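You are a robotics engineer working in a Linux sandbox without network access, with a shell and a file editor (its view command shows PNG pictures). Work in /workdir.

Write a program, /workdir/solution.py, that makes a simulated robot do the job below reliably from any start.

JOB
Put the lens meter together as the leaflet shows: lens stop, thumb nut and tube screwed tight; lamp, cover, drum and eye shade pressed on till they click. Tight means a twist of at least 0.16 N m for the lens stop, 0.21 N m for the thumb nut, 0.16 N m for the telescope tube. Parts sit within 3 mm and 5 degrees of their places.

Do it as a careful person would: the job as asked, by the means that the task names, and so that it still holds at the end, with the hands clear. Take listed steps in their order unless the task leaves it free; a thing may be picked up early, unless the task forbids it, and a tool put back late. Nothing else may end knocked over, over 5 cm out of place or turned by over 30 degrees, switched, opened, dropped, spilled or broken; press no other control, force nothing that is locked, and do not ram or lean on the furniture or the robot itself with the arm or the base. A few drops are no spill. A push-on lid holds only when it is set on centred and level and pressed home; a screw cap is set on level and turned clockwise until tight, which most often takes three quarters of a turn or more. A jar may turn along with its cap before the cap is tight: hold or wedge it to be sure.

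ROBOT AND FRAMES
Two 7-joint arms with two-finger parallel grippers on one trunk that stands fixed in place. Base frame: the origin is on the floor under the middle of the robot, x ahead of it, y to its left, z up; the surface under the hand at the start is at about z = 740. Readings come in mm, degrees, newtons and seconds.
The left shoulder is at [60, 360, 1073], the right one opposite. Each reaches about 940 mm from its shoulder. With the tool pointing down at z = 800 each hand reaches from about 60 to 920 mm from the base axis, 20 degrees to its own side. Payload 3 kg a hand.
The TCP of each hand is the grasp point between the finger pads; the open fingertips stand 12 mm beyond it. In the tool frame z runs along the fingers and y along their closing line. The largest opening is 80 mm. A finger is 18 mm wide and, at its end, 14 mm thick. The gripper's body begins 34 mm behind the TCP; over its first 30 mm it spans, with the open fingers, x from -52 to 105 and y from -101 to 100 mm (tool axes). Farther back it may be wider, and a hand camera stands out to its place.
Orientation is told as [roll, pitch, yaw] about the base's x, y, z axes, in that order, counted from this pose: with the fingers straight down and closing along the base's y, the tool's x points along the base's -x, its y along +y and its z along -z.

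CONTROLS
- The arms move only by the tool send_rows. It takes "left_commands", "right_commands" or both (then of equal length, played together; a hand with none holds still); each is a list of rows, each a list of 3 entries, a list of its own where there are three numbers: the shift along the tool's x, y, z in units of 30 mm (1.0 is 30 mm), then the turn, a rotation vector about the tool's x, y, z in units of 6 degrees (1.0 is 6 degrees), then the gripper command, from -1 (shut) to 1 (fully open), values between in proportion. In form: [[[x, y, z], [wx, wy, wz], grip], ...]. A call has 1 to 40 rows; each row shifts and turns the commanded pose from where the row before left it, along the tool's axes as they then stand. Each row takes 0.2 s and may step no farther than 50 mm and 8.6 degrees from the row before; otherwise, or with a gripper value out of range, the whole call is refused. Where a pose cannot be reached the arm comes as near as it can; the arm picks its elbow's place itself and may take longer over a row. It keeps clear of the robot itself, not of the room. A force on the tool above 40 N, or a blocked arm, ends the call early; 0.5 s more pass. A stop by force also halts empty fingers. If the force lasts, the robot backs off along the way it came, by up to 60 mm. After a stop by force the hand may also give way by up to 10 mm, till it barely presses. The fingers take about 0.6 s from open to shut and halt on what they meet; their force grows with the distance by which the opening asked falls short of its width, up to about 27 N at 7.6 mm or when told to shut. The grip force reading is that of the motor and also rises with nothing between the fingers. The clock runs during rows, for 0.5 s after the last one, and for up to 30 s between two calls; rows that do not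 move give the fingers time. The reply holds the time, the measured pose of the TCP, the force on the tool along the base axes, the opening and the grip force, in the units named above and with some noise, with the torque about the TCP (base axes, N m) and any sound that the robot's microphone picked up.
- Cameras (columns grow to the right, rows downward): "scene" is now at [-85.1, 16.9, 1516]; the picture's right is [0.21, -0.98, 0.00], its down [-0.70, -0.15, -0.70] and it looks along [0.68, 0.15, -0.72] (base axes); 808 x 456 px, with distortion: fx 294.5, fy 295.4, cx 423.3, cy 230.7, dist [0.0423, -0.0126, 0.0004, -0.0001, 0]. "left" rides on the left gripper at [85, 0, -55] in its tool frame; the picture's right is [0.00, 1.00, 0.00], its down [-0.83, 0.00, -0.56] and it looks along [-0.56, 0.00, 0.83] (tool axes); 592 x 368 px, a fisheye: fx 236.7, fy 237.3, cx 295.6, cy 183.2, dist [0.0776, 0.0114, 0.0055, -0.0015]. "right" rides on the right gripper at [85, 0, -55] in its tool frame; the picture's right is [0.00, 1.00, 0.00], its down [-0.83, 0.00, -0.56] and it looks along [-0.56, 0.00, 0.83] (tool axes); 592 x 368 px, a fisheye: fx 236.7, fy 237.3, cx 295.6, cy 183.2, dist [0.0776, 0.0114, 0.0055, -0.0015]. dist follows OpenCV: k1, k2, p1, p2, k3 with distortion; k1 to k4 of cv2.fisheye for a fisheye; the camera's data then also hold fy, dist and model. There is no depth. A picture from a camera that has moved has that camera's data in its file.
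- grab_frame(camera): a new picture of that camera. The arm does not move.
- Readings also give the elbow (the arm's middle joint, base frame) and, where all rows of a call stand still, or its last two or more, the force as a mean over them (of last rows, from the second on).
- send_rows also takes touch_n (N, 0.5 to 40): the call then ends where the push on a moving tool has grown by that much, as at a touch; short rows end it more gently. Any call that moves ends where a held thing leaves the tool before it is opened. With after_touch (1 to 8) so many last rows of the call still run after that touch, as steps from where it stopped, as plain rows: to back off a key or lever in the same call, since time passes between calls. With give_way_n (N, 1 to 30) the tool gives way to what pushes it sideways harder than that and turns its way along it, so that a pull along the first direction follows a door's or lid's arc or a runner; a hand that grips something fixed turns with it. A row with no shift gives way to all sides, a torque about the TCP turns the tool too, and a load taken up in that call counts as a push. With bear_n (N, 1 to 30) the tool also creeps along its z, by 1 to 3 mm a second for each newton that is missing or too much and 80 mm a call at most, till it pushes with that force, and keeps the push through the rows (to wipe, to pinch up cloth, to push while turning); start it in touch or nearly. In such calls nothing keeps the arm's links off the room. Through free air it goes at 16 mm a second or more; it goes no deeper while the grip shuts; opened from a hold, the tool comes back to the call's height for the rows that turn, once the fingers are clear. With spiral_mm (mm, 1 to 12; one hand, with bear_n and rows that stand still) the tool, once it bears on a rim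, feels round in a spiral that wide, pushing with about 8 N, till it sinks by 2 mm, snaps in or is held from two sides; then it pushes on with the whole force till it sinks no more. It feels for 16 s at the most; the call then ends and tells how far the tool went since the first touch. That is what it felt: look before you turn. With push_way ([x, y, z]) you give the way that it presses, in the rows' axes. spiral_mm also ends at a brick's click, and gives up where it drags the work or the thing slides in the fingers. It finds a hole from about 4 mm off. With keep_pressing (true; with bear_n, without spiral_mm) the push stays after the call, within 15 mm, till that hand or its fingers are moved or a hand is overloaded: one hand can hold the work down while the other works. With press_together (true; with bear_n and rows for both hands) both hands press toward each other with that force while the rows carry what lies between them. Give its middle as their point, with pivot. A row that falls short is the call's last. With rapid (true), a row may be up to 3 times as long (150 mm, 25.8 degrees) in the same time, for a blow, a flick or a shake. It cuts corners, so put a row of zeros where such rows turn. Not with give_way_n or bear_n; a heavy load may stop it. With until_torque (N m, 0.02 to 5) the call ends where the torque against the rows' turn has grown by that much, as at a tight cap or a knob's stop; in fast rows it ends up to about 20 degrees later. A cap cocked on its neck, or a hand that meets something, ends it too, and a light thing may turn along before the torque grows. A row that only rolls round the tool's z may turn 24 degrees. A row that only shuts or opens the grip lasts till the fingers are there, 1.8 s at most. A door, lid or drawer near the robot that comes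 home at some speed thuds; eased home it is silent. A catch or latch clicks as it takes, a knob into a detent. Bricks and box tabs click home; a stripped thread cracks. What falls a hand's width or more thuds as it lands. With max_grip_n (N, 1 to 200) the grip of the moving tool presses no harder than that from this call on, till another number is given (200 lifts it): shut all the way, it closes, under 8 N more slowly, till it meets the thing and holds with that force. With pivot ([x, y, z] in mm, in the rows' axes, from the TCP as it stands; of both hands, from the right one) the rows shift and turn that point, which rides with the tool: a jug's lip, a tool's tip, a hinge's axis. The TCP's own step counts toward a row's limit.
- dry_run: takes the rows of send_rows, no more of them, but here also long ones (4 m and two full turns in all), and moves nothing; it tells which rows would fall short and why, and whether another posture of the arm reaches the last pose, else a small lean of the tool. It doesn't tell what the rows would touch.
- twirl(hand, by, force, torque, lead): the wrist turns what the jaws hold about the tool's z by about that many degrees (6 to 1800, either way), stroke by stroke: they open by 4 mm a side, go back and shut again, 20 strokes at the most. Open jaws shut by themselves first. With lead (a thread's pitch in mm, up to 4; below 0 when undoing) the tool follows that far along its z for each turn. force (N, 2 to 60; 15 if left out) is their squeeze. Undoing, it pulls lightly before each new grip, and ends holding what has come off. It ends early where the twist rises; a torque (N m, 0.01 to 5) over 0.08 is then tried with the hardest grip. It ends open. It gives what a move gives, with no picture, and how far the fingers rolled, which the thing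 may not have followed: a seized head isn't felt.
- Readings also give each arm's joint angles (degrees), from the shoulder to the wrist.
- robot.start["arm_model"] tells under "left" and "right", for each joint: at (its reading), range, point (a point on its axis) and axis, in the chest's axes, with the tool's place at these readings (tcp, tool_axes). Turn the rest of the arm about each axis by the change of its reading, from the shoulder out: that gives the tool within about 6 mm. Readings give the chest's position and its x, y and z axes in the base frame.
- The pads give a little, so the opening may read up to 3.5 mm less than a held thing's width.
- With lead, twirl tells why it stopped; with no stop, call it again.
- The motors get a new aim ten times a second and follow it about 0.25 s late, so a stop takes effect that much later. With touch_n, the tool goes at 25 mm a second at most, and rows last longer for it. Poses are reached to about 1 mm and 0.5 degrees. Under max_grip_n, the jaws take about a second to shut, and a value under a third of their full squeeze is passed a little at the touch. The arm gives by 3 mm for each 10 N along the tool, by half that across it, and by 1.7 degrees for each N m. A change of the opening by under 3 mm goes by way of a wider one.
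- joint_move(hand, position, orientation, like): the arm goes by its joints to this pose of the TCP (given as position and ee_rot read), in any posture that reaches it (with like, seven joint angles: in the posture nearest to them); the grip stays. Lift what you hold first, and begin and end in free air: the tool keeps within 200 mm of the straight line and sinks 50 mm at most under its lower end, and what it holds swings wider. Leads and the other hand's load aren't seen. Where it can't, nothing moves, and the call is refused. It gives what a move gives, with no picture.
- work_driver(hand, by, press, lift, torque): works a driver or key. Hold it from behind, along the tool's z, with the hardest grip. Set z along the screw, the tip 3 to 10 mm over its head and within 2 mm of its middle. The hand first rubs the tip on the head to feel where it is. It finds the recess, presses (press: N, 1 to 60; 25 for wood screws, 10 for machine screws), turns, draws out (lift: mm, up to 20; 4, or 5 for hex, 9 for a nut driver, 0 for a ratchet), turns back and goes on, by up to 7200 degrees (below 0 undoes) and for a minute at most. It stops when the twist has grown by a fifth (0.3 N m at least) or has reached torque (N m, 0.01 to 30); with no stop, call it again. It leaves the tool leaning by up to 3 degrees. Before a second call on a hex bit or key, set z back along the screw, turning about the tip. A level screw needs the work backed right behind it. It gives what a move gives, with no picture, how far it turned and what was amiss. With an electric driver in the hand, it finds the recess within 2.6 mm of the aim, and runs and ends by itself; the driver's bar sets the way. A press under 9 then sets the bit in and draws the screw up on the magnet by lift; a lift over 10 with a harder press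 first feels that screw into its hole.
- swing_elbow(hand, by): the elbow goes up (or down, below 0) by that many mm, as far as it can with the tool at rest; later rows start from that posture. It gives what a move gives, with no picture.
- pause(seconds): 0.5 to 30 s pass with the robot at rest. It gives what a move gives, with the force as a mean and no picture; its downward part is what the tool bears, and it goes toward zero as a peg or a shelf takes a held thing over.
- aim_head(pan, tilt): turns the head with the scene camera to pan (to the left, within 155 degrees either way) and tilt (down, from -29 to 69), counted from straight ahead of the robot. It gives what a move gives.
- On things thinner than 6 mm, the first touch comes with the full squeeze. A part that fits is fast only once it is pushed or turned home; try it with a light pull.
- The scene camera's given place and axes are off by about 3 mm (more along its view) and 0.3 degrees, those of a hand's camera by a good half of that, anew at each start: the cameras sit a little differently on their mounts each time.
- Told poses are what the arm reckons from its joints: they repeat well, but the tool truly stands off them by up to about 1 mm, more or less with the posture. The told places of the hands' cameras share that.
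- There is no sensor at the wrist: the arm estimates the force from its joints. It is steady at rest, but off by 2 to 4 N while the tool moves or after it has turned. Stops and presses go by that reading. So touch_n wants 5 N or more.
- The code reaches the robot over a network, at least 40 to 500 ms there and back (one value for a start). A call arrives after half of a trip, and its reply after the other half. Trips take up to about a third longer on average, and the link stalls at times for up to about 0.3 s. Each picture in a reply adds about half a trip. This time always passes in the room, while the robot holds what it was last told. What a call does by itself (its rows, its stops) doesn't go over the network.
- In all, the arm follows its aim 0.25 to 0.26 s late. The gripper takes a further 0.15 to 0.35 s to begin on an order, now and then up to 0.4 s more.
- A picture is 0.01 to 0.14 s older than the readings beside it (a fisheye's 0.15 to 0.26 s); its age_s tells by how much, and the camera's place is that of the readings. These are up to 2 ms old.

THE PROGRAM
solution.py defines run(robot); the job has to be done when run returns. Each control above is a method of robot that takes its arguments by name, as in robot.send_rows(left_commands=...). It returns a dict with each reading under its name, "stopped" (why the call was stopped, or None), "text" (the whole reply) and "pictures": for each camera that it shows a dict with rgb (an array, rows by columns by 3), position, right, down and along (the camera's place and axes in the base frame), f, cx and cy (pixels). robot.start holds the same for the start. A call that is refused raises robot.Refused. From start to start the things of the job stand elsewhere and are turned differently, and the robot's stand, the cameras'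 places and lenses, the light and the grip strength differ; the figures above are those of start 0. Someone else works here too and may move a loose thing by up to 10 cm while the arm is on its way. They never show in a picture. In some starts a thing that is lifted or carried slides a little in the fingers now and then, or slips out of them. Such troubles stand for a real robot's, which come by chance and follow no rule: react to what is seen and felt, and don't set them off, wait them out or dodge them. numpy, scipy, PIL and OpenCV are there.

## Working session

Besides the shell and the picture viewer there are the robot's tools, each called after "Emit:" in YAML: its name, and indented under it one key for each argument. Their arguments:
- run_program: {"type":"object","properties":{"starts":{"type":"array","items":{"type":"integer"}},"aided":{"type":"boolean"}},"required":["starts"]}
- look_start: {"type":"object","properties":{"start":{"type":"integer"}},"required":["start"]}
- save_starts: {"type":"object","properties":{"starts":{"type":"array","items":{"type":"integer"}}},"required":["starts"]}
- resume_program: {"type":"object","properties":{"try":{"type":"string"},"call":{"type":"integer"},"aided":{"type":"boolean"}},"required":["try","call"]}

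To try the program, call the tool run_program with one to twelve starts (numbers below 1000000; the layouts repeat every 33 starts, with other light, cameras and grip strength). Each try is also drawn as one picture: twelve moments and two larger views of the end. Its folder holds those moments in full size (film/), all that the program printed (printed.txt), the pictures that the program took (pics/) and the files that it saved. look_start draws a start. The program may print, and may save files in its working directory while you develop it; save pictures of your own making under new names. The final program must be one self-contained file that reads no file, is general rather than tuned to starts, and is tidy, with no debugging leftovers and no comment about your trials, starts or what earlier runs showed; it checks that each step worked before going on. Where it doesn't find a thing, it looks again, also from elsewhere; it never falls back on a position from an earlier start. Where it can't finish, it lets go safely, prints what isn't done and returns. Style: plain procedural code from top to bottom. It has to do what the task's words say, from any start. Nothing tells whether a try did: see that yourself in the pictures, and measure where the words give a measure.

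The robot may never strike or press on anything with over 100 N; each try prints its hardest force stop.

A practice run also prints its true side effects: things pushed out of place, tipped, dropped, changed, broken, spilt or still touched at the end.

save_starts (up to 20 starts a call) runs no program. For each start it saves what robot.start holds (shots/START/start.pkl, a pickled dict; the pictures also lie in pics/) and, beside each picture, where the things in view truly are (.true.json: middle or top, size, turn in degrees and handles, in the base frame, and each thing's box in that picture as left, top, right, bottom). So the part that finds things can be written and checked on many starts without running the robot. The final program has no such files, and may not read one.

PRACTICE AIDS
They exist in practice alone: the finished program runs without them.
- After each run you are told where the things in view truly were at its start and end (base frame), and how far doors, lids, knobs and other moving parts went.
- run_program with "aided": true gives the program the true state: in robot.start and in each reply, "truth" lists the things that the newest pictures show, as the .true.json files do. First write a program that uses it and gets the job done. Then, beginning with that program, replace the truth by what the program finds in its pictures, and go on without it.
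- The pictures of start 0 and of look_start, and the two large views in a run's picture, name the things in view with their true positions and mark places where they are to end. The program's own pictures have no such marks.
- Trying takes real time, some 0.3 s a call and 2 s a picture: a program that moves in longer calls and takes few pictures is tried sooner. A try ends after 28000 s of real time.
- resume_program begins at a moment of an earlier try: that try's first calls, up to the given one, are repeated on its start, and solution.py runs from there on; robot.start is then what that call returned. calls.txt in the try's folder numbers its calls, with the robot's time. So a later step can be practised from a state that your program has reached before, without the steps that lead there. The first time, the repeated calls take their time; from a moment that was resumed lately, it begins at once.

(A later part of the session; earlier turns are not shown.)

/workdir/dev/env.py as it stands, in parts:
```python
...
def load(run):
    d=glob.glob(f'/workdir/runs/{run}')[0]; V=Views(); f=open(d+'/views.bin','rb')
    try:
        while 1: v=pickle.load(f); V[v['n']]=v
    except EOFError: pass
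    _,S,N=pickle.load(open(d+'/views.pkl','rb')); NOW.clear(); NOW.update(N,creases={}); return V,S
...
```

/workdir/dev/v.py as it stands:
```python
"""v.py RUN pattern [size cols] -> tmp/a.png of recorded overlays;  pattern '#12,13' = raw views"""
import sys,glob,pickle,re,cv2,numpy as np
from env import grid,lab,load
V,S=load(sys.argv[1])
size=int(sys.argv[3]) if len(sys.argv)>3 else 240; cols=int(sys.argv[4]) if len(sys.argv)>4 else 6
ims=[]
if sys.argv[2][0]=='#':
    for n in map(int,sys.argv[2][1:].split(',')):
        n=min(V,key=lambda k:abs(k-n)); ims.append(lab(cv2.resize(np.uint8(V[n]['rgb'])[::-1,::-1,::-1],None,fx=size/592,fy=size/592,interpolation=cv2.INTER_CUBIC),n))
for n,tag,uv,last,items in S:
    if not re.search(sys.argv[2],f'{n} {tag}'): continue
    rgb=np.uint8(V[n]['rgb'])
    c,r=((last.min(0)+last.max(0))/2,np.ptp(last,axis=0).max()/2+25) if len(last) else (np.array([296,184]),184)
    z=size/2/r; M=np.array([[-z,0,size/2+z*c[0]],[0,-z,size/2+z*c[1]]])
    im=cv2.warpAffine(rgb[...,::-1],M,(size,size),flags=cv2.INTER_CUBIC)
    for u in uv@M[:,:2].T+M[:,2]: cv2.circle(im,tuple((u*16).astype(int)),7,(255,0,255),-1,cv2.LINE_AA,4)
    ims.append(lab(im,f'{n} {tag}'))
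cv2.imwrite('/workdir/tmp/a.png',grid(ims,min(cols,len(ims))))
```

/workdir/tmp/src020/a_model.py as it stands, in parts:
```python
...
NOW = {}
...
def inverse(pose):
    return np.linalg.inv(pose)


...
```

Emit:
run_program:
  starts: [14,17,19,20,26,4]
  aided: true

```text
start 14: the program ran to its end; ended at 615 s after 370 calls; force stops 1, the hardest at 40 N; side effects: none; picture: runs/022_start14/film.png
truly, at the start (base frame, mm): meter base middle [630.0, -166.0, 823.0], turned -89.0 degrees; battery middle [498.0, -76.0, 764.0], turned 8.0 degrees; battery middle [713.0, 60.0, 764.0], turned -113.0 degrees; axis wheel middle [810.0, -45.0, 746.0], turned 166.0 degrees; marker pad middle [721.0, 198.0, 747.0], turned 78.0 degrees; lens table middle [631.0, 146.0, 749.0], turned 168.0 degrees; marker arm middle [465.0, -284.0, 750.0], turned 48.0 degrees; marker pin middle [672.0, 104.0, 753.0], turned -143.0 degrees; marker pin middle [633.0, 10.0, 753.0], turned -147.0 degrees; marker pin middle [509.0, 56.0, 753.0], turned 41.0 degrees; telescope bridge middle [547.0, -378.0, 753.0], turned -94.0 degrees; eyepiece middle [576.0, -473.0, 756.0], turned -88.0 degrees; battery cover middle [452.0, -207.0, 751.0], turned -171.0 degrees; target lamp middle [832.0, 70.0, 752.0], turned 10.0 degrees; lens stop middle [577.0, 46.0, 762.0], turned 135.0 degrees; power drum middle [453.0, -144.0, 750.0], turned -59.0 degrees
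truly, at the end (base frame, mm): meter base middle [630.0, -165.0, 823.0], turned -89.0 degrees; battery middle [498.0, -76.0, 764.0], turned 8.0 degrees; battery middle [713.0, 60.0, 764.0], turned -113.0 degrees; axis wheel middle [810.0, -45.0, 746.0], turned 166.0 degrees; marker pad middle [721.0, 198.0, 747.0], turned 78.0 degrees; lens table middle [631.0, 146.0, 749.0], turned 168.0 degrees; marker arm middle [465.0, -284.0, 750.0], turned 48.0 degrees; marker pin middle [672.0, 104.0, 753.0], turned -143.0 degrees; marker pin middle [633.0, 10.0, 753.0], turned -147.0 degrees; marker pin middle [509.0, 56.0, 753.0], turned 41.0 degrees; telescope bridge middle [664.0, -165.0, 878.0], turned -89.0 degrees; eyepiece middle [625.0, -165.0, 918.0], turned 85.0 degrees; battery cover middle [452.0, -207.0, 751.0], turned -171.0 degrees; target lamp middle [832.0, 70.0, 752.0], turned 10.0 degrees; lens stop middle [577.0, 46.0, 762.0], turned 135.0 degrees; power drum middle [453.0, -144.0, 750.0], turned -59.0 degrees
truly, parts that move: purple left temple turns from 0 (shut) to 89 (open) degrees: 0 at the start, 0 to 0 on the way, 0 at the end; yellow right temple turns from 0 (shut) to 89 (open) degrees: 0 at the start, 0 to 0 on the way, 0 at the end; purple right temple turns from 0 (shut) to 89 (open) degrees: 0 at the start, 0 to 0 on the way, 0 at the end
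Not done: the shade is not fitted; the lamp is not fitted; the battery is not fitted; the battery is not fitted; the wheel is not fitted; the cover is not fitted; the drum is not fitted; the stop is not fitted; the table is not fitted; the pad is not fitted; the arm is not fitted; the pin is not fitted; the pin is not fitted; the pin is not fitted.

start 17: the program ran to its end; ended at 1010 s after 633 calls; force stops 0; side effects: none; picture: runs/022_start17/film.png
truly, at the start (base frame, mm): meter base middle [650.0, 8.0, 823.0], turned -93.0 degrees; battery middle [558.0, -109.0, 764.0], turned -109.0 degrees; battery middle [570.0, 203.0, 764.0], turned -40.0 degrees; axis wheel middle [784.0, 178.0, 746.0], turned -141.0 degrees; marker pad middle [719.0, 333.0, 747.0], turned -133.0 degrees; lens table middle [707.0, 275.0, 749.0], turned 0.0 degrees; marker arm middle [682.0, -164.0, 750.0], turned 163.0 degrees; marker pin middle [502.0, 21.0, 753.0], turned -103.0 degrees; marker pin middle [476.0, -14.0, 753.0], turned -78.0 degrees; marker pin middle [618.0, 238.0, 753.0], turned 36.0 degrees; telescope bridge middle [550.0, -232.0, 753.0], turned -98.0 degrees; eyepiece middle [748.0, -130.0, 756.0], turned -148.0 degrees; battery cover middle [495.0, -102.0, 751.0], turned -15.0 degrees; target lamp middle [472.0, 92.0, 752.0], turned 14.0 degrees; lens stop middle [585.0, 321.0, 762.0], turned 24.0 degrees; power drum middle [674.0, 212.0, 750.0], turned 160.0 degrees
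truly, at the end (base frame, mm): meter base middle [650.0, 7.0, 823.0], turned -93.0 degrees; battery middle [558.0, -109.0, 764.0], turned -109.0 degrees; marker arm middle [682.0, -164.0, 750.0], turned 163.0 degrees; battery cover middle [495.0, -102.0, 751.0], turned -15.0 degrees; cloth carton middle [518.0, 878.0, 749.0], turned 0.0 degrees; worn wheel middle [578.0, 755.0, 754.0], turned -50.0 degrees; try-on case middle [652.0, -760.0, 753.0], turned -90.0 degrees; try-on case lid middle [795.0, -760.0, 842.0], turned to 112.0 degrees (shut 0.0, open 112.0); sample glasses middle [570.0, -570.0, 758.0], turned 0.0 degrees; yellow left temple middle [500.0, -499.0, 747.0], turned to 0.0 degrees (shut 0.0, open 89.0)
truly, parts that move: purple right temple turns from 0 (shut) to 89 (open) degrees: 0 at the start, 0 to 0 on the way, 0 at the end; purple left temple turns from 0 (shut) to 89 (open) degrees: 0 at the start, 0 to 0 on the way, 0 at the end; try-on case lid turns from 0 (shut) to 112 (open) degrees: 112 at the start, 112 to 112 on the way, 112 at the end; yellow left temple turns from 0 (shut) to 89 (open) degrees: 0 at the start, 0 to 0 on the way, 0 at the end
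Setback: the bridge slipped.
Not done: the shade is not fitted; the lamp is not fitted; the battery is not fitted; the battery is not fitted; the wheel is not fitted; the cover is not fitted; the drum is not fitted; the stop is not fitted; the table is not fitted; the pad is not fitted; the arm is not fitted; the pin is not fitted; the pin is not fitted; the pin is not fitted.

start 19: the program ran to its end; ended at 966 s after 552 calls; force stops 0; side effects: none; picture: runs/022_start19/film.png
truly, at the start (base frame, mm): meter base middle [664.0, -10.0, 823.0], turned -90.0 degrees; battery middle [536.0, 51.0, 764.0], turned 67.0 degrees; battery middle [793.0, 49.0, 764.0], turned 72.0 degrees; axis wheel middle [608.0, 209.0, 746.0], turned -99.0 degrees; marker pad middle [823.0, 250.0, 747.0], turned 54.0 degrees; lens table middle [786.0, 128.0, 749.0], turned 170.0 degrees; marker arm middle [497.0, -104.0, 750.0], turned -167.0 degrees; marker pin middle [589.0, 271.0, 753.0], turned 77.0 degrees; marker pin middle [507.0, 322.0, 753.0], turned 56.0 degrees; marker pin middle [577.0, 311.0, 753.0], turned 112.0 degrees; telescope bridge middle [563.0, -243.0, 753.0], turned 62.0 degrees; eyepiece middle [693.0, -207.0, 756.0], turned 61.0 degrees; battery cover middle [731.0, 251.0, 751.0], turned -125.0 degrees; target lamp middle [562.0, 104.0, 752.0], turned 68.0 degrees; lens stop middle [508.0, -7.0, 762.0], turned 162.0 degrees; power drum middle [655.0, 302.0, 750.0], turned 155.0 degrees
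truly, at the end (base frame, mm): meter base middle [665.0, -9.0, 823.0], turned -91.0 degrees; battery middle [536.0, 51.0, 764.0], turned 67.0 degrees; battery middle [793.0, 49.0, 764.0], turned 72.0 degrees; axis wheel middle [608.0, 209.0, 746.0], turned -99.0 degrees; marker pad middle [823.0, 250.0, 747.0], turned 54.0 degrees; lens table middle [786.0, 128.0, 749.0], turned 170.0 degrees; marker arm middle [497.0, -104.0, 750.0], turned -167.0 degrees; marker pin middle [589.0, 271.0, 753.0], turned 77.0 degrees; marker pin middle [577.0, 311.0, 753.0], turned 112.0 degrees; telescope bridge middle [699.0, -10.0, 878.0], turned -91.0 degrees; eyepiece middle [658.0, -9.0, 913.0], turned 78.0 degrees; battery cover middle [731.0, 251.0, 751.0], turned -125.0 degrees; target lamp middle [562.0, 104.0, 752.0], turned 68.0 degrees; lens stop middle [508.0, -7.0, 762.0], turned 162.0 degrees; power drum middle [655.0, 302.0, 750.0], turned 155.0 degrees; thumb nut middle [736.0, -10.0, 898.0], turned -107.0 degrees
Not done: the shade is not fitted; the lamp is not fitted; the battery is not fitted; the battery is not fitted; the wheel is not fitted; the cover is not fitted; the drum is not fitted; the stop is not fitted; the table is not fitted; the pad is not fitted; the arm is not fitted; the pin is not fitted; the pin is not fitted; the pin is not fitted.

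start 20: the program ran to its end; ended at 839 s after 554 calls; force stops 0; side effects: none; picture: runs/022_start20/film.png
truly, at the start (base frame, mm): meter base middle [664.0, 40.0, 823.0], turned -90.0 degrees; battery middle [704.0, 259.0, 764.0], turned 108.0 degrees; battery middle [498.0, 36.0, 764.0], turned -72.0 degrees; axis wheel middle [802.0, 263.0, 746.0], turned -134.0 degrees; marker pad middle [712.0, 342.0, 747.0], turned -43.0 degrees; lens table middle [616.0, 210.0, 749.0], turned -90.0 degrees; marker arm middle [742.0, -213.0, 750.0], turned -3.0 degrees; marker pin middle [544.0, 372.0, 753.0], turned 119.0 degrees; marker pin middle [667.0, -114.0, 753.0], turned -176.0 degrees; marker pin middle [539.0, 116.0, 753.0], turned 55.0 degrees; telescope bridge middle [563.0, -132.0, 753.0], turned 67.0 degrees; eyepiece middle [630.0, -271.0, 756.0], turned -160.0 degrees; battery cover middle [688.0, 198.0, 751.0], turned 168.0 degrees; target lamp middle [467.0, 325.0, 752.0], turned -60.0 degrees; lens stop middle [598.0, 391.0, 762.0], turned -120.0 degrees; power drum middle [588.0, 327.0, 750.0], turned 103.0 degrees
truly, at the end (base frame, mm): meter base middle [665.0, 40.0, 823.0], turned -91.0 degrees; marker arm middle [742.0, -213.0, 750.0], turned -3.0 degrees; marker pin middle [667.0, -114.0, 753.0], turned -176.0 degrees; cloth carton middle [518.0, 928.0, 749.0], turned 0.0 degrees; worn wheel middle [578.0, 805.0, 754.0], turned -50.0 degrees; try-on case middle [652.0, -710.0, 753.0], turned -90.0 degrees; try-on case lid middle [795.0, -710.0, 842.0], turned to 112.0 degrees (shut 0.0, open 112.0); sample glasses middle [570.0, -520.0, 758.0], turned 0.0 degrees; leaflet middle [816.0, 660.0, 873.0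], turned -90.0 degrees
truly, parts that move: yellow right temple turns from 0 (shut) to 89 (open) degrees: 0 at the start, 0 to 0 on the way, 0 at the end; purple left temple turns from 0 (shut) to 89 (open) degrees: 0 at the start, 0 to 0 on the way, 0 at the end; yellow left temple turns from 0 (shut) to 89 (open) degrees: 0 at the start, 0 to 0 on the way, 0 at the end; purple right temple turns from 0 (shut) to 89 (open) degrees: 0 at the start, 0 to 0 on the way, 0 at the end; try-on case lid turns from 0 (shut) to 112 (open) degrees: 112 at the start, 112 to 112 on the way, 112 at the end
Not done: the shade is not fitted; the lamp is not fitted; the battery is not fitted; the battery is not fitted; the wheel is not fitted; the cover is not fitted; the drum is not fitted; the stop is not fitted; the table is not fitted; the pad is not fitted; the arm is not fitted; the pin is not fitted; the pin is not fitted; the pin is not fitted.

start 26: the program ran to its end; ended at 748 s after 471 calls; force stops 0; side effects: none; picture: runs/022_start26/film.png
truly, at the start (base frame, mm): meter base middle [646.0, -63.0, 823.0], turned -89.0 degrees; battery middle [717.0, 249.0, 764.0], turned 33.0 degrees; battery middle [761.0, 259.0, 764.0], turned -40.0 degrees; axis wheel middle [618.0, 174.0, 746.0], turned 119.0 degrees; marker pad middle [494.0, 35.0, 747.0], turned -56.0 degrees; lens table middle [466.0, 212.0, 749.0], turned 87.0 degrees; marker arm middle [734.0, -276.0, 750.0], turned 40.0 degrees; marker pin middle [567.0, 58.0, 753.0], turned -50.0 degrees; marker pin middle [795.0, 57.0, 753.0], turned 150.0 degrees; marker pin middle [677.0, 191.0, 753.0], turned 93.0 degrees; telescope bridge middle [609.0, -252.0, 753.0],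 turned 36.0 degrees; eyepiece middle [489.0, -174.0, 756.0], turned -21.0 degrees; battery cover middle [611.0, 309.0, 751.0], turned 19.0 degrees; target lamp middle [585.0, 93.0, 752.0], turned 74.0 degrees; lens stop middle [853.0, 99.0, 762.0], turned 176.0 degrees; power drum middle [751.0, -191.0, 750.0], turned 6.0 degrees
truly, at the end (base frame, mm): meter base middle [646.0, -64.0, 823.0], turned -89.0 degrees; battery middle [717.0, 249.0, 764.0], turned 33.0 degrees; battery middle [761.0, 259.0, 764.0], turned -40.0 degrees; axis wheel middle [618.0, 174.0, 746.0], turned 119.0 degrees; marker pad middle [494.0, 35.0, 747.0], turned -56.0 degrees; lens table middle [466.0, 212.0, 749.0], turned 87.0 degrees; marker arm middle [734.0, -276.0, 750.0], turned 40.0 degrees; marker pin middle [567.0, 58.0, 753.0], turned -50.0 degrees; marker pin middle [795.0, 57.0, 753.0], turned 150.0 degrees; marker pin middle [677.0, 191.0, 753.0], turned 93.0 degrees; telescope bridge middle [680.0, -63.0, 878.0], turned -89.0 degrees; eyepiece middle [574.0, -68.0, 795.0], turned -64.0 degrees; battery cover middle [611.0, 309.0, 751.0], turned 19.0 degrees; target lamp middle [585.0, 93.0, 752.0], turned 74.0 degrees; lens stop middle [853.0, 99.0, 762.0], turned 176.0 degrees; power drum middle [751.0, -191.0, 750.0], turned 6.0 degrees
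truly, parts that move: purple left temple turns from 0 (shut) to 89 (open) degrees: 0 at the start, 0 to 0 on the way, 0 at the end; yellow right temple turns from 0 (shut) to 89 (open) degrees: 0 at the start, 0 to 0 on the way, 0 at the end; purple right temple turns from 0 (shut) to 89 (open) degrees: 0 at the start, 0 to 0 on the way, 0 at the end; yellow left temple turns from 0 (shut) to 89 (open) degrees: 0 at the start, 0 to 0 on the way, 0 at the end
Not done: the shade is not fitted; the lamp is not fitted; the battery is not fitted; the battery is not fitted; the wheel is not fitted; the cover is not fitted; the drum is not fitted; the stop is not fitted; the table is not fitted; the pad is not fitted; the arm is not fitted; the pin is not fitted; the pin is not fitted; the pin is not fitted.

start 4: the program ran to its end; ended at 866 s after 386 calls; force stops 0; side effects: none; picture: runs/022_start4/film.png
truly, at the start (base frame, mm): meter base middle [664.0, -110.0, 823.0], turned -90.0 degrees; battery middle [739.0, -2.0, 764.0], turned -101.0 degrees; battery middle [566.0, 196.0, 764.0], turned 73.0 degrees; axis wheel middle [520.0, -68.0, 746.0], turned -39.0 degrees; marker pad middle [765.0, 100.0, 747.0], turned 111.0 degrees; lens table middle [674.0, 50.0, 749.0], turned 58.0 degrees; marker arm middle [628.0, -442.0, 750.0], turned -10.0 degrees; marker pin middle [746.0, 159.0, 753.0], turned -54.0 degrees; marker pin middle [690.0, 140.0, 753.0], turned -71.0 degrees; marker pin middle [761.0, 54.0, 753.0], turned 176.0 degrees; telescope bridge middle [622.0, -277.0, 753.0], turned -28.0 degrees; eyepiece middle [502.0, -439.0, 756.0], turned 9.0 degrees; battery cover middle [582.0, 48.0, 751.0], turned 75.0 degrees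; target lamp middle [573.0, 137.0, 752.0], turned -94.0 degrees; lens stop middle [645.0, 151.0, 762.0], turned 160.0 degrees; power drum middle [841.0, 168.0, 750.0], turned 154.0 degrees
truly, at the end (base frame, mm): meter base middle [666.0, -109.0, 823.0], turned -92.0 degrees; battery middle [739.0, -2.0, 764.0], turned -101.0 degrees; battery middle [566.0, 196.0, 764.0], turned 73.0 degrees; axis wheel middle [520.0, -68.0, 746.0], turned -39.0 degrees; marker pad middle [765.0, 100.0, 747.0], turned 111.0 degrees; lens table middle [674.0, 50.0, 749.0], turned 58.0 degrees; marker arm middle [628.0, -442.0, 750.0], turned -10.0 degrees; marker pin middle [746.0, 159.0, 753.0], turned -54.0 degrees; marker pin middle [690.0, 140.0, 753.0], turned -71.0 degrees; marker pin middle [761.0, 54.0, 753.0], turned 176.0 degrees; telescope bridge middle [699.0, -110.0, 878.0], turned -91.0 degrees; eyepiece middle [502.0, -439.0, 756.0], turned 9.0 degrees; battery cover middle [582.0, 48.0, 751.0], turned 75.0 degrees; target lamp middle [573.0, 137.0, 752.0], turned -94.0 degrees; lens stop middle [645.0, 151.0, 762.0], turned 160.0 degrees; power drum middle [841.0, 168.0, 750.0], turned 154.0 degrees
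Setback: the tube slipped.
Setback: no hand can take the tube to its place.
Setback: no hand can take the tube to its place.
Setback: no hand can take the tube to its place.
Setback: no hand can take the tube to its place.
Setback: no hand can take the tube to its place.
Setback: no hand can take the tube to its place.
Stopped: the tube could not be fitted.
Not done: the tube is not fitted; the eyepiece is not fitted; the shade is not fitted; the lamp is not fitted; the battery is not fitted; the battery is not fitted; the wheel is not fitted; the cover is not fitted; the drum is not fitted; the stop is not fitted; the table is not fitted; the pad is not fitted; the arm is not fitted; the pin is not fitted; the pin is not fitted; the pin is not fitted.
```

```bash
cd /workdir; for s in 14 17 19 20 26; do echo == $s; grep -E 'tighten|strokes' runs/022_start$s/log.txt | tr '\n' ';'; echo; sed -n '/^eyepiece/,$p' runs/022_start$s/log.txt | grep -vE 'above|near|width|in hand|  base' | awk '/CYCLE/{c[$2]++; if (c[$2]>2 && $0 !~ /STOP|pop|snap|thud/) {last=$0; next}} {if (last) print "..." last; last=""; print}' | grep -v 'touch; line $' | cut -c1-170 | head -40; done
```

```text
== 14
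  strokes right 85 lean 0.0 cost 2.1;  tighten 0.42 5 0.79 0.0;  strokes right 85 lean 0.0 cost 2.1;  tighten 0.45 3 0.57 0.0;
eyepiece #203 t=378.9 right pitch -0->-0 yaw -10->21 w29.6 cost 0.1  
  down [0.4  0.73 0.19] [ 0.3 -1.6  1.8]  
  seated 0.74 0.74 0.92 [ 0.7  0.7 -1. ]
STATE {'eyepiece': ([-0.2, -7.0, 173.3], 0)}
CYCLE eye 2 16 28.4  '' [([-0.2, -7.0, 173.3], 0)]
CYCLE eye 0 12 28.6  '' [([-1.2, -6.9, 173.3], 0)]
...CYCLE eye 0 12 28.6  '' [([-0.2, -7.0, 173.3], 0)]
shade #289 t=491.2 right pitch 0->-0 yaw -10->21 w38 cost 0.3  
  down [ 0.57 -0.13 -0.03] [ 0.1  0.6 -0.1]  
STATE {'eyepiece': ([-0.1, -7.4, 172.8], 0)}
CYCLE rest 2 16 33.6  '' [([-0.1, -7.4, 172.8], 0)]
CYCLE rest 0 12 35.0  '' [([-0.1, -7.4, 172.8], 0)]
...CYCLE rest 2 12 34.0  '' [([-1.1, -6.4, 172.8], 0)]
    #360 the force on the tool passed its limit at 40 N (the readings are from after the stop); the commanded pose is now the measured one 
CYCLE rest 0 12 34.2 STOP '' [([-2.1, -5.4, 177.8], 10)]
FLUNG
RESULT [] 14
END real 1004 cpu 32 clock 615.2 calls 370 pics 32
== 17
  strokes right 85 lean 0.0 cost 2.1;  tighten 0.26 4 0.51 0.0;  tighten 0.3 3 0.53 0.0;  tighten 0.32 4 0.58 0.0;  tighten 0.39 4 0.57 0.0;  strokes right 85 lean 0.0 cost 2.0;  tighten 0.62 6 0.72 0.0;
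eyepiece #319 t=604.2 right pitch -0->-0 yaw -20->37 w29.6 cost 0.8  
  down [ 0.09  0.59 -0.34] [0.4 0.2 0.7]  
  seated 0.78 0.78 0.92 [ 0.7  0.7 -1. ]
STATE {'eyepiece': ([-0.2, -7.5, 172.5], 0)}
CYCLE eye 2 16 28.4  '' [([-0.2, -7.5, 172.5], 0)]
CYCLE eye 0 12 28.8  '' [([-0.2, -7.5, 172.5], 0)]
...CYCLE eye 2 12 28.4  '' [([-0.2, -7.5, 172.5], 0)]
shade #405 t=710.0 right pitch 0->-0 yaw 0->37 w38 cost 0.4  
  down [-0.23  0.01  0.42] [ 0.8  0.3 -0.1]  
STATE {'eyepiece': ([-0.1, -8.1, 172.3], 0)}
CYCLE rest 0 12 33.5  '' [([-0.1, -8.1, 172.3], 0)]
CYCLE rest 0 16 33.8  '' [([-0.1, -8.1, 172.3], 0)]
...CYCLE rest 2 16 34.6  '' [([-0.1, -8.1, 172.3], 0)]
  seated 0.79 0.79 0.92 [0.7 0.7 0. ]
    #535 touch; line {'heard': 'snap'}
  tamp [0.14 0.7  0.38]
STATE {'eyepiece': ([-0.1, -8.1, 172.3], 0)}
CYCLE tamp 0 0.3 0.3  '' [([-0.1, -8.1, 172.3], 0)]
CYCLE tamp 16 11.2 0.2  '' [([-0.1, -8.1, 172.3], 0)]
...CYCLE tamp 16 12.4 0.2  '' [([-0.2, -7.1, 172.3], 0)]
...CYCLE tamp 8 13.4 0.2  '' [([-0.1, -8.1, 172.3], 0)]
...CYCLE tamp 8 0.3 0.3  '' [([-0.1, -8.1, 172.3], 0)]
...CYCLE tamp 16 1.4 0.2  '' [([-0.1, -8.1, 172.3], 0)]
...CYCLE tamp 8 12.8 0.3  '' [([-0.1, -8.1, 172.3], 0)]
...CYCLE tamp 8 0.8 0.3  '' [([-0.1, -8.1, 172.3], 0)]
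...CYCLE tamp 16 11.1 0.2  '' [([-0.1, -8.1, 172.3], 0)]
...CYCLE tamp 16 11.7 0.2  '' [([-0.1, -8.1, 172.3], 0)]
...CYCLE tamp 0 2.3 0.4  '' [([-0.1, -8.1, 172.3], 0)]
...CYCLE tamp 8 1.5 0.1  '' [([-0.1, -8.1, 172.3], 0)]
RESULT [] 14
END real 1574 cpu 247 clock 1010.3 calls 633 pics 44
== 19
  strokes right 85 lean 0.0 cost 2.1;  tighten 0.15 6 0.36 0.7;  tighten 0.04 8 0.32 0.7;  strokes right 85 lean 0.0 cost 2.1;  tighten 0.4 1 0.54 0.0;
eyepiece #239 t=477.2 right pitch -0->-0 yaw 10->29 w29.6 cost 0.0  
  down [0.04 0.08 1.13] [1.7 0.7 0.1]  
  seated 0.72 0.72 0.92 [0.7 0.  0.5]
STATE {'eyepiece': ([-1.2, -6.3, 174.0], 0)}
CYCLE eye 0 16 28.9  '' [([-1.2, -6.3, 174.0], 0)]
CYCLE eye 2 12 28.9  '' [([-1.2, -6.3, 174.0], 0)]
...CYCLE eye 0 12 28.9  '' [([-0.2, -6.3, 174.0], 0)]
shade #325 t=603.4 right pitch -0->-0 yaw 80->29 w38 cost 0.5  
  down [-0.12 -0.17  0.45] [0.  0.9 0.3]  
STATE {'eyepiece': ([-0.5, -6.6, 174.1], 0)}
CYCLE rest 0 16 35.1  '' [([-0.5, -6.6, 174.1], 0)]
CYCLE rest 0 16 34.7  '' [([-0.5, -6.6, 174.1], 0)]
...CYCLE rest 0 16 34.7  '' [([-1.5, -6.6, 174.1], 0)]
  seated 0.78 0.78 0.92 [0.7 0.  1. ]
    #455 touch; line {'heard': 'snap'}
  tamp [0.37 0.6  0.21]
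STATE {'eyepiece': ([-0.5, -6.6, 174.1], 0)}
CYCLE tamp 0 -0.5 0.2  '' [([-1.5, -6.6, 174.1], 0)]
CYCLE tamp 0 2.4 0.5  '' [([-1.5, -6.6, 174.1], 0)]
...CYCLE tamp 16 11.0 0.3  '' [([-1.5, -6.6, 174.1], 0)]
...CYCLE tamp 16 10.8 0.2  '' [([-1.5, -6.6, 174.1], 0)]
...CYCLE tamp 8 12.2 0.3  '' [([-1.5, -6.6, 174.1], 0)]
...CYCLE tamp 8 2.8 0.5  '' [([-1.5, -6.6, 174.1], 0)]
...CYCLE tamp 16 3.4 0.1  '' [([-1.5, -6.6, 174.1], 0)]
...CYCLE tamp 0 2.0 0.2  '' [([-1.5, -6.6, 174.1], 0)]
...CYCLE tamp 8 12.5 0.2  '' [([-1.5, -6.6, 174.1], 0)]
...CYCLE tamp 0 1.3 0.2  '' [([-1.5, -6.6, 174.1], 0)]
...CYCLE tamp 0 1.5 0.3  '' [([-1.5, -6.6, 174.1], 0)]
...CYCLE tamp 8 1.0 0.2  '' [([-1.5, -7.6, 174.1], 0)]
RESULT [] 14
END real 1441 cpu 38 clock 965.7 calls 552 pics 33
== 20
  strokes right 85 lean 0.0 cost 2.1;  tighten 0.22 5 0.45 0.6;  tighten 0.24 7 0.36 0.6;  strokes right 85 lean 0.0 cost 2.1;  tighten 0.61 2 0.63 0.0;
eyepiece #240 t=434.7 right pitch 0->-0 yaw 10->29 w29.6 cost 0.0  
  down [-0.37  0.32  0.16] [-1.3 -2.1  4.8]  
  seated 0.74 0.74 0.92 [ 0.   0.7 -0.5]
STATE {'eyepiece': ([-0.3, -7.4, 172.6], 0)}
CYCLE eye 2 16 28.7  '' [([0.7, -7.4, 172.6], 0)]
CYCLE eye 2 12 28.7  '' [([0.7, -7.4, 172.6], 0)]
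...CYCLE eye 0 16 28.7  '' [([0.7, -7.4, 172.6], 0)]
shade #326 t=536.2 right pitch -0->-0 yaw 90->29 w38 cost 0.6  
  down [-0.18 -0.07  0.83] [-0.4 -0.1  0.5]  
STATE {'eyepiece': ([0.4, -7.5, 172.4], 0)}
CYCLE rest 2 16 34.2  '' [([0.4, -7.5, 172.4], 0)]
CYCLE rest 2 16 33.9  '' [([0.4, -7.5, 172.4], 0)]
...CYCLE rest 0 12 35.1  '' [([0.4, -7.5, 172.4], 0)]
  seated 0.79 0.79 0.92 [-0.7  0.7  0.5]
    #456 touch; line {'heard': 'snap'}
  tamp [0.2  0.08 0.32]
STATE {'eyepiece': ([0.4, -7.5, 172.4], 0)}
CYCLE tamp 0 2.0 0.3  '' [([0.4, -7.5, 172.4], 0)]
CYCLE tamp 16 8.9 0.2  '' [([0.4, -7.5, 172.4], 0)]
...CYCLE tamp 0 3.1 0.1  '' [([0.4, -7.5, 172.4], 0)]
...CYCLE tamp 16 12.9 0.0  '' [([0.4, -7.5, 172.4], 0)]
...CYCLE tamp 0 0.6 0.4  '' [([0.4, -7.5, 172.4], 0)]
...CYCLE tamp 0 0.5 0.2  '' [([0.4, -7.5, 172.4], 0)]
...CYCLE tamp 8 12.8 0.3  '' [([-0.6, -7.5, 172.4], 0)]
...CYCLE tamp 0 0.4 0.3  '' [([-0.6, -7.5, 172.4], 0)]
...CYCLE tamp 8 12.6 0.3  '' [([-0.6, -7.5, 172.4], 0)]
...CYCLE tamp 8 12.8 0.2  '' [([-0.6, -7.5, 172.4], 0)]
RESULT [] 14
END real 1345 cpu 37 clock 838.7 calls 554 pics 33
== 26
  strokes right 85 lean 0.0 cost 2.1;  tighten 0.23 2 0.56 0.1;  tighten 0.34 1 0.66 0.0;  tighten 0.37 2 0.58 0.0;  strokes right 85 lean 0.0 cost 2.1;  tighten 0.31 2 0.56 0.0;  tighten 0.55 1 0.66 0.0;
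eyepiece #264 t=478.0 right pitch 0->-0 yaw 20->31 w29.6 cost 0.0  
  down [ 0.53  0.08 -0.36] [0.3 1.9 4.8]  
  seated 0.72 0.72 0.93 [ 0.7  0.  -1. ]
STATE {'eyepiece': ([0.7, -6.8, 172.7], 0)}
CYCLE eye 2 12 28.3  '' [([0.7, -6.8, 172.7], 0)]
CYCLE eye 2 16 28.4  '' [([-0.3, -6.7, 172.7], 0)]
...CYCLE eye 2 16 28.4  '' [([-0.3, -6.7, 172.7], 0)]
shade #350 t=583.4 right pitch -0->-0 yaw 80->31 w38 cost 0.4  
  down [0.55 0.33 0.23] [-0.4 -0.4  0.2]  
STATE {'eyepiece': ([0.1, -7.5, 172.5], 0)}
CYCLE rest 0 12 34.9  '' [([0.1, -7.5, 172.5], 0)]
CYCLE rest 0 12 33.5  '' [([0.1, -7.5, 172.5], 0)]
...CYCLE rest 0 12 34.9  '' [([-0.9, -7.5, 172.5], 0)]
    #440  {'heard': 'snap'}
CYCLE rest 2 12 33.5  'snap' [([0.1, -7.5, 172.5], 0)]
...CYCLE rest 0 16 34.1  '' [([0.1, -6.5, 173.5], 2)]
    #461  {'heard': 'thud'}
CYCLE rest 0 16 34.0  'thud' [([1.9, -75.5, 54.5], 82)]
FLUNG
RESULT [] 14
END real 1167 cpu 35 clock 748.1 calls 471 pics 32
```

```bash
cd /workdir; sed -n '/^tube/,$p' runs/022_start4/log.txt | cut -c1-170 | head -30; ls runs/022_start4/*.pkl; grep -h '^found' runs/022_start4/log.txt | head -20
```

```text
tube #223 t=446.6 right pitch 0->-0 yaw -10->20 w32 cost 0.1  
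  above 0.58 [0.96 1.05]
  near 0.51 [-0.04  0.32]
  width 32.0 off [ 0.19  0.06 -0.39] [0.1 0.1 0. ]
    #235 the held thing left the tool; the commanded pose is now the measured one 
SETBACK 235 the tube slipped
found base 0.67 [ 676. -111.  771.] 
     lead 0.59 tube [ 761.63 -230.64  755.97]
     lead 0.43 tube [ 770.05 -223.11  755.97]
     lead 0.42 tube [509.09 -60.78 761.74]
  inspect [ 761.63 -230.64  755.97] 257
     maybe tube 0.59 [ 765. -230.  756.] up [-1.  0.  0.]
     maybe tube 0.59 [ 765. -230.  756.] up [-1. -0.  0.]
found tube 0.59 [ 765. -230.  756.] up [-1.  0.  0.]
missing []
SETBACK 266 no hand can take the tube to its place
found base 0.68 [ 676. -111.  771.] 
missing []
SETBACK 287 no hand can take the tube to its place
found base 0.67 [ 676. -112.  771.] 
missing []
SETBACK 308 no hand can take the tube to its place
found base 0.69 [ 676. -112.  771.] 
missing []
SETBACK 331 no hand can take the tube to its place
found base 0.68 [ 676. -111.  771.] 
missing []
SETBACK 352 no hand can take the tube to its place
found base 0.68 [ 677. -111.  771.] 
missing []
runs/022_start4/ck_19.pkl
runs/022_start4/ck_223.pkl
runs/022_start4/ck_237.pkl
runs/022_start4/ck_268.pkl
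runs/022_start4/ck_289.pkl
runs/022_start4/ck_310.pkl
runs/022_start4/ck_333.pkl
runs/022_start4/ck_354.pkl
runs/022_start4/ck_37.pkl
runs/022_start4/views.pkl
found base 0.69 [ 674. -112.  771.] 
found wheel 0.88 [519. -70. 746.] 
found bridge 0.84 [ 632. -258.  751.] 
found shade 0.77 [ 708. -441.  748.] 
found drum 0.77 [840. 164. 750.] 
found arm 0.77 [ 629. -437.  748.] 
found cover 0.77 [581.  46. 751.] 
found stop 0.76 [645. 149. 759.] 
found table 0.76 [673.  48. 749.] 
found pad 0.75 [765.  98. 747.] 
found nut 0.69 [ 486. -297.  749.] 
found pin 0.66 [688. 138. 757.] 
found battery 0.65 [567. 194. 768.] 
found eyepiece 0.65 [ 502. -441.  758.] 
found pin 0.65 [743. 156. 757.] 
found pin 0.64 [759.  52. 757.] 
found battery 0.64 [739.  -4. 768.] 
found lamp 0.63 [573. 136. 752.] 
found tube 0.6 [ 724. -270.  762.] 
found base 0.67 [ 676. -111.  771.] 
```

View /workdir/runs/022_start4/film.png

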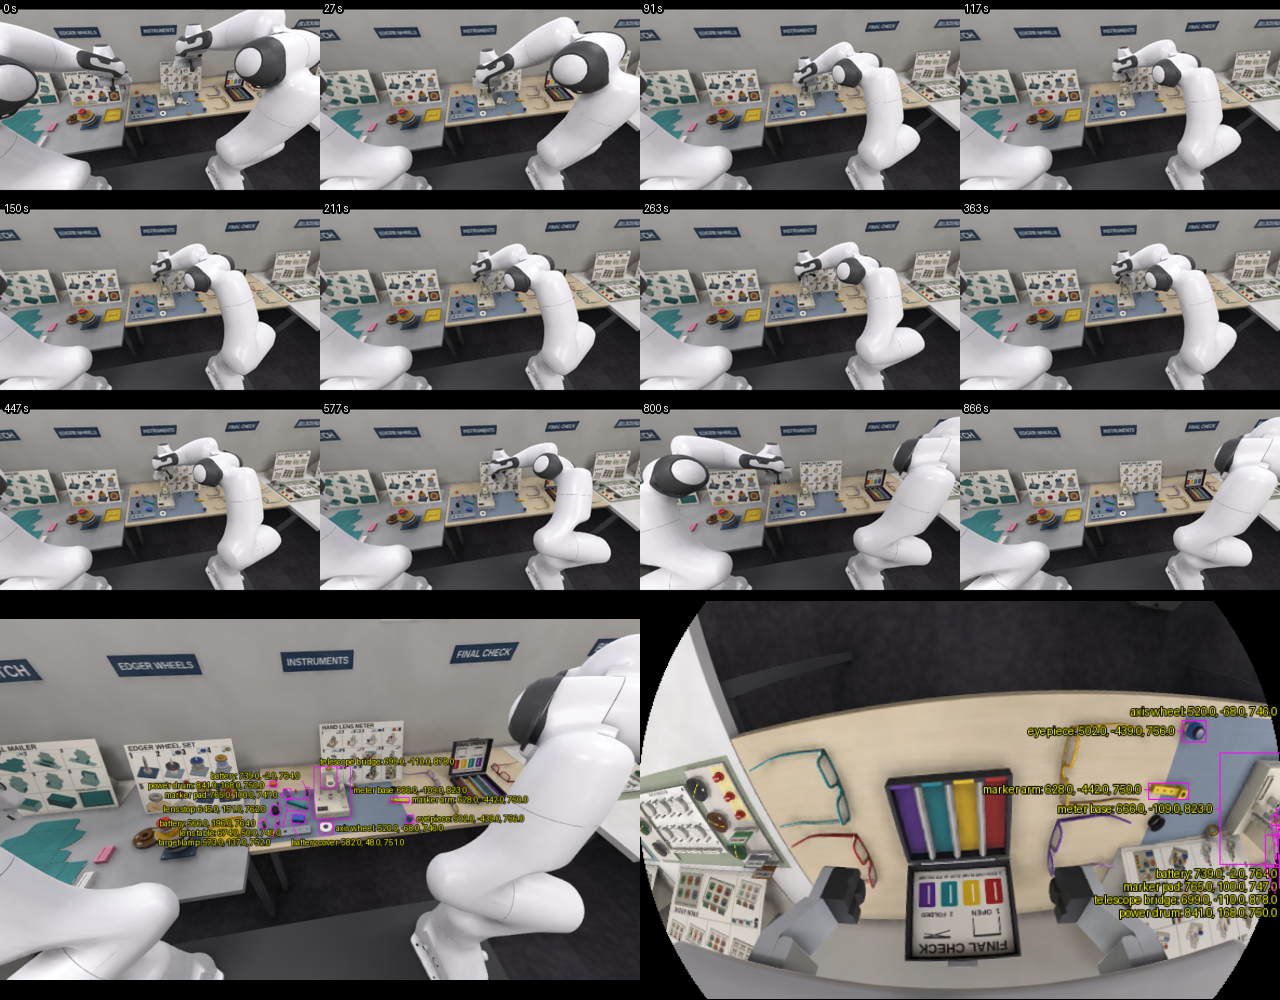

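```bash
cd /workdir/dev && cat env.py | head -60; cat > _t.py <<'E'
from env import *
import pickle
st,_=pickle.load(open('/workdir/runs/022_start4/ck_268.pkl','rb')); NOW.update(st,creases={})
p=[p for p in NOW['loose'] if p['kind']=='tube'][0]
print((inverse(NOW['mat'])@p['pose']).round(2)); print((inverse(NOW['mat'])@NOW['base']).round(2))
E
OMP_NUM_THREADS=1 python _t.py; python v.py 022_start4 '#260,263,266' 592 2
```

```text
import glob, pickle, json, sys, os, time
for _f in sorted(glob.glob('/workdir/src/[a-z]_*.py')): exec(compile(open(_f).read(), _f, 'exec'))
np.set_printoptions(precision=2, suppress=True, linewidth=170)
def grid(ims, n):
    h=max(i.shape[0] for i in ims); w=max(i.shape[1] for i in ims)
    ims=[cv2.copyMakeBorder(np.ascontiguousarray(i),0,h-i.shape[0],0,w-i.shape[1],cv2.BORDER_CONSTANT) for i in ims]
    while len(ims)%n: ims.append(np.zeros_like(ims[0]))
    return np.vstack([np.hstack(ims[i:i+n]) for i in range(0,len(ims),n)])
def lab(im,t):
    im=np.ascontiguousarray(im); cv2.putText(im,str(t),(3,14),0,0.45,(0,0,0),3); cv2.putText(im,str(t),(3,14),0,0.45,(0,255,255),1); return im
def rd(r,h):
    T=shift(*r[h+'_position']); T[:3,:3]=Rotation.from_euler('xyz',r[h+'_ee_rot'],degrees=True).as_matrix(); return T@DOWN
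KIND={'meter base':'base','battery':'battery','axis wheel':'wheel','marker pad':'pad','lens table':'table','marker arm':'arm','marker pin':'pin','telescope bridge':'bridge','eyepiece':'eyepiece','battery cover':'cover','target lamp':'lamp','lens stop':'stop','power drum':'drum','thumb nut':'nut'}
def true_pose(t):
    k=KIND[t['name']]
    return k, shift(t['centre'][0],t['centre'][1],t['foot_top_z'][0])@turn(z=t['yaw'])@shift(0,{'arm':33,'bridge':38.5}.get(k,0))
def truths(s):
    th={(t['name'],tuple(t['centre'])):t for f in glob.glob(f'/workdir/shots/{s%33}/pics/*.true.json') for t in json.load(open(f))['things']}
    return [true_pose(t) for t in th.values()]
def init(s):
    import types
    d=pickle.load(open(f'/workdir/shots/{s}/start.pkl','rb')); NOW.clear()
    return d,wake(types.SimpleNamespace(start=d))
def load8(s):
    def T(p,R):
        M=shift(*p); M[:3,:3]=R; return M
    return [dict(make_view(h,p,T(*q) if q else NOW['chest'],w),tag=t) for t,h,p,q,_,w in pickle.load(open(f'/workdir/runs/008_start{s}/pics.pkl','rb'))]
def draw(view,items,size=None,pad=8,screens=None,z=2):
    uvs=[outline(view,s,T,[own_hand(view)] if screens is None else screens)[1] for s,T in items]
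    uv=np.vstack(uvs+[np.zeros((0,2))]); lo=np.zeros(2,int); hi=np.array(view['rgb'].shape[1::-1])
    if size and len(uv):
        lo=np.maximum(uv.min(0)-pad,0).astype(int); hi=(uv.max(0)+pad).astype(int)
    if size: z=size/max(hi-lo)
    im=cv2.resize(np.uint8(view['rgb'])[lo[1]:hi[1],lo[0]:hi[0],::-1],None,fx=z,fy=z,interpolation=cv2.INTER_CUBIC)
    for u in (uv-lo+0.5)*z-0.5: cv2.circle(im,tuple((u*16).astype(int)),9,(255,0,255),-1,cv2.LINE_AA,4)
    return np.ascontiguousarray(im[::-1,::-1])
S8=(0,1,2,4,6,9,11,31)
def note(*a,**k): pass
note_reply=note_view=note_miss=show=note
def world(s):
    "room from start pictures + truth"
    d,vs=init(s); NOW['mat']=pickle.load(open('/workdir/tmp/rooms.pkl','rb'))[s][0]
    NOW['reading']=d; NOW['chest']=shift(*d['chest position']); NOW['arms']={h:dict(d['arm_model'][h],tool=inverse(NOW['chest'])@tool(h)) for h in HANDS}
    tr=truths(s); NOW['base']=[T for k,T in tr if k=='base'][0]; NOW['loose']=[dict(kind=k,pose=T) for k,T in tr if k!='base']; NOW['fitted']=[]; NOW['hand']='left'
class Views(dict):
    def __getitem__(self,n):
        v=dict.__getitem__(self,n); return dict(v,rgb=np.float32(cv2.imdecode(v['rgb'],1)))
def load(run):
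    d=glob.glob(f'/workdir/runs/{run}')[0]; V=Views(); f=open(d+'/views.bin','rb')
    try:
        while 1: v=pickle.load(f); V[v['n']]=v
    except EOFError: pass
    _,S,N=pickle.load(open(d+'/views.pkl','rb')); NOW.clear(); NOW.update(N,creases={}); return V,S
def state(run,n):
    d=glob.glob(f'/workdir/runs/{run}')[0]; k=max(m for m in [int(f.split('_')[-1][:-4]) for f in glob.glob(d+'/ck_*')] if m<=n)
    NOW.update(pickle.load(open(f'{d}/ck_{k}.pkl','rb'))[0])
[[  -0.     -0.76    0.65  123.18]
 [   0.      0.65    0.76 -134.42]
 [  -1.      0.      0.     16.  ]
 [   0.      0.      0.      1.  ]]
[[-0.03  1.    0.   38.15]
 [-1.   -0.03 -0.    1.79]
 [-0.   -0.    1.   -0.35]
 [ 0.    0.    0.    1.  ]]
```

View /workdir/tmp/a.png

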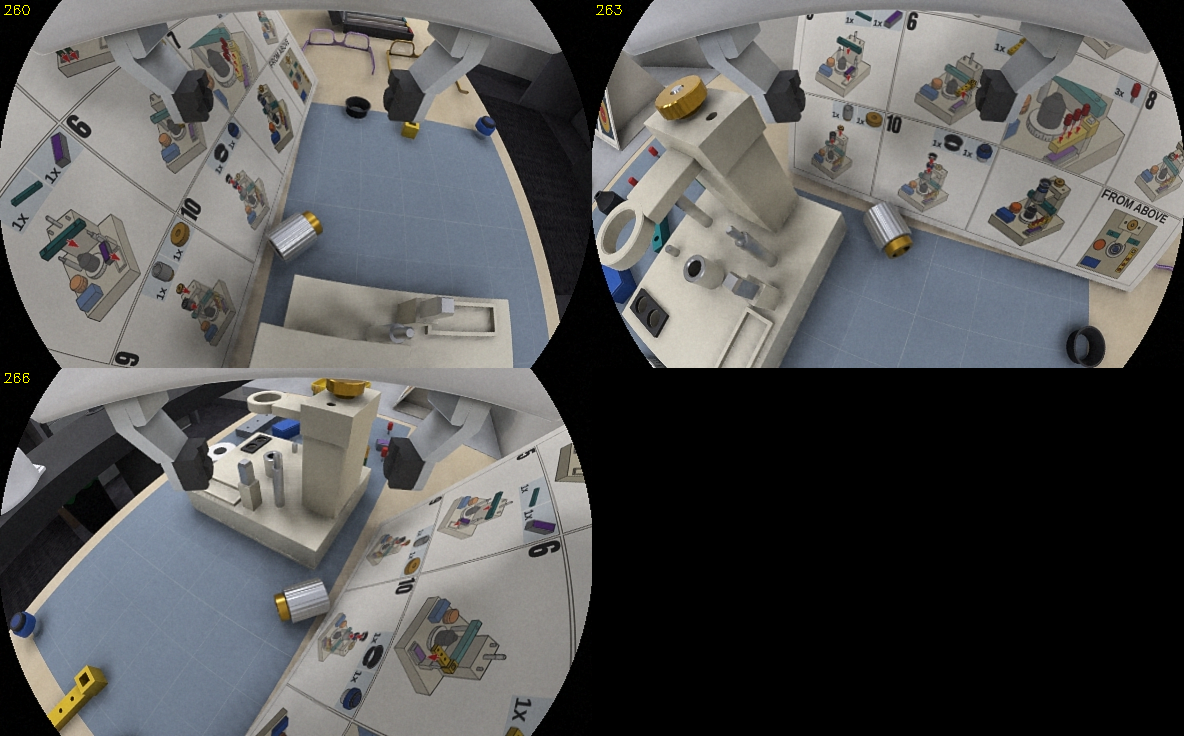

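```bash
cd /workdir/dev && cat u2.py u3.py drop.py t14.py; ls -la ../tmp/*.pkl
```

```text
from cases import *
ALL=pickle.load(open('/workdir/tmp/cases.pkl','rb')); part=int(sys.argv[1]); out=[]; kinds=sys.argv[2:]
for r in RUNS[part::2]:
    V,S=load(r)
    for c in [c for c in ALL if c['run']==r and (not kinds or c['kind'] in kinds)]:
        state(r,c['n']); NOW['placed']=None; k=c['kind']; wanted=lambda:[k]; import env; env.wanted=wanted; NOW['loose']=[p for p in NOW['loose'] if not p.get('fake')]
        vs=[V[n] for n in c['views']]; t=time.time()
        F=sorted(close_sightings(vs,c['points'][-1]),key=lambda e:-e[0])
        out.append(dict(c,F=[(s,P,taken(k,P)) for s,_,P in F],t=time.time()-t))
        pickle.dump(out,open(f'/workdir/tmp/u2_{part}.pkl','wb'))
from cases import *
U=pickle.load(open('/workdir/tmp/u2_0.pkl','rb'))+pickle.load(open('/workdir/tmp/u2_1.pkl','rb'))
def best(c): return ([f for f in c['F'] if not f[2]]+[(0,None,0)])[0]
def sheet(cs,size=110,cols=5):
    ims=[]
    for r in sorted({c['run'] for c in cs}):
        V,S=load(r)
        for c in [c for c in cs if c['run']==r]:
            state(r,c['n']); s,P,_=best(c); k=c['kind']; p=c['points'][-1]; rr=np.linalg.norm(corners(k)-middle(k),axis=1).max()+8
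            if c['views']: ims.append(lab(np.hstack([crop(V[n],p,rr,size,[(SHAPES[k],P)] if s and i else []) for i,n in enumerate(c['views'])]),f"{r[9:]} {c['n']} {k} {s:.2f} "+(f"{np.degrees(np.arccos(min(1,max(-1,P[2,2])))):.0f}" if s else '')))
    cv2.imwrite('/workdir/tmp/a.png',grid(ims,cols))
_travel = travel
def travel(hand, goal):
    load = NOW["load"]
    if not load or not DEV.get("drop"): return _travel(hand, goal)
    DEV["drop"] = False; rng = DEV["rng"]
    legs = legs_through(hand, [goal])
    if not legs or falls_short(hand, legs): legs = [(NOW["aim"][hand], shift(z=70) @ NOW["aim"][hand], 0)]
    poses = along(legs); z = np.array([p[2, 3] for p in poses]) - NOW["aim"][hand][2, 3]
    k = int(np.argmax(z > min(z.max() - 1, rng.uniform(25, 100)))) if rng.random() < 0.55 else int(rng.integers(3, len(poses)))
    play(hand, poses[:max(0, k - 3)])
    rest = (poses + poses[-1:] * 3)[max(0, k - 3):k + 3]
    tilt = unit(rng.normal(size=3) * [1, 1, 0]) * rng.uniform(2, 12)
    rest = [p @ turn(*tilt * min(1, (i + 1) / 4)) for i, p in enumerate(rest)]
    rows = rows_through(hand, rest)
    for r in rows[-4:]: r[2] = float(min(1, (load["width"] + 6) / 40 - 1))
    NOW["load"], NOW["opening"][hand] = None, load["width"] + 6
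    call("send_rows", **{f"{hand}_commands": rows}, rapid=True); relax(hand)
    note("DROP", load["kind"], DEV["n"], poses[k][:3, 3].round())
    raise Setback("test drop")
"""t14.py S.. : plan all steps from the real survey of that layout"""
from env import *
def pitch(T): return np.degrees(np.arctan2(-T[2,0],-T[2,2]))
def real_world(s):
    for d in sorted(glob.glob('/workdir/runs/0*_start*'),reverse=True):
        if int(d.split('start')[-1])%33!=s or not glob.glob(d+'/ck_*') or int(d.split('/')[-1][:3])<16: continue
        n=min(int(f.split('_')[-1][:-4]) for f in glob.glob(d+'/ck_*')); N=pickle.load(open(f'{d}/ck_{n}.pkl','rb'))[0]
        if N['fitted']: continue
        NOW.clear(); NOW.update(N,creases={},traces=[],placed=None,failed={h:[] for h in HANDS}); NOW['loose']=[p for p in NOW['loose'] if on_bench(p['pose'][:3,3])]; return d
    world(s)
def brief(kind,p): return kind+':NONE' if p is None else f"{kind[:3]}:{p['hand'][0]}{pitch(p['from']@p['onset']):.0f}>{pitch(p['to']@p['grip']):.0f}"+('' if p['seats'] else 'VIA')+('' if np.allclose(p['grip'],p['onset']) else str(turn_of(p['onset']@inverse(p['grip'])).round()))+f"({p['costs'][0]:.0f})"
if __name__=='__main__':
  for s in map(int,sys.argv[1:]):
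    real_world(s); t=time.time(); o=[]; miss=wanted()
    for kind,seat,entry in STEPS:
        c=[p for p in NOW['loose'] if p['kind']==kind] or [dict(kind=kind,pose=shift(*free_spots(kind,relief(),[0],1)[0]))]
        p=plan(c[0],seat)
        if p is None or p['costs'][0]>9: o.append(brief(kind,p))
        NOW['loose']=[q for q in NOW['loose'] if q is not c[0]]; NOW['fitted'].append((kind,seat))
    print(s,' '.join(o),round(time.time()-t),'s',miss or '',flush=True)
-rw-r--r-- 1 agent agent      2226 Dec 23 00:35 ../tmp/base.pkl
-rw-r--r-- 1 agent agent      2226 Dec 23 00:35 ../tmp/base2.pkl
-rw-r--r-- 1 agent agent     52454 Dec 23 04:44 ../tmp/cases.pkl
-rw-r--r-- 1 agent agent    507892 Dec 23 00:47 ../tmp/col.pkl
-rw-r--r-- 1 agent agent     23629 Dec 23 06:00 ../tmp/h1_0.pkl
-rw-r--r-- 1 agent agent     26431 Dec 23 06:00 ../tmp/h1_1.pkl
-rw-r--r-- 1 agent agent     36541 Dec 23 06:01 ../tmp/h2_0.pkl
-rw-r--r-- 1 agent agent     36344 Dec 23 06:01 ../tmp/h2_1.pkl
-rw-r--r-- 1 agent agent 209095493 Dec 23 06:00 ../tmp/holds.pkl
-rw-r--r-- 1 agent agent     10814 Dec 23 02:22 ../tmp/rooms.pkl
-rw-r--r-- 1 agent agent    520813 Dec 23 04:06 ../tmp/tones.pkl
-rw-r--r-- 1 agent agent    187372 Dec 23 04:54 ../tmp/u1_0.pkl
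-rw-r--r-- 1 agent agent    216044 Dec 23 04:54 ../tmp/u1_1.pkl
-rw-r--r-- 1 agent agent     53382 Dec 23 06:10 ../tmp/u2_0.pkl
-rw-r--r-- 1 agent agent     56479 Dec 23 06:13 ../tmp/u2_1.pkl
```

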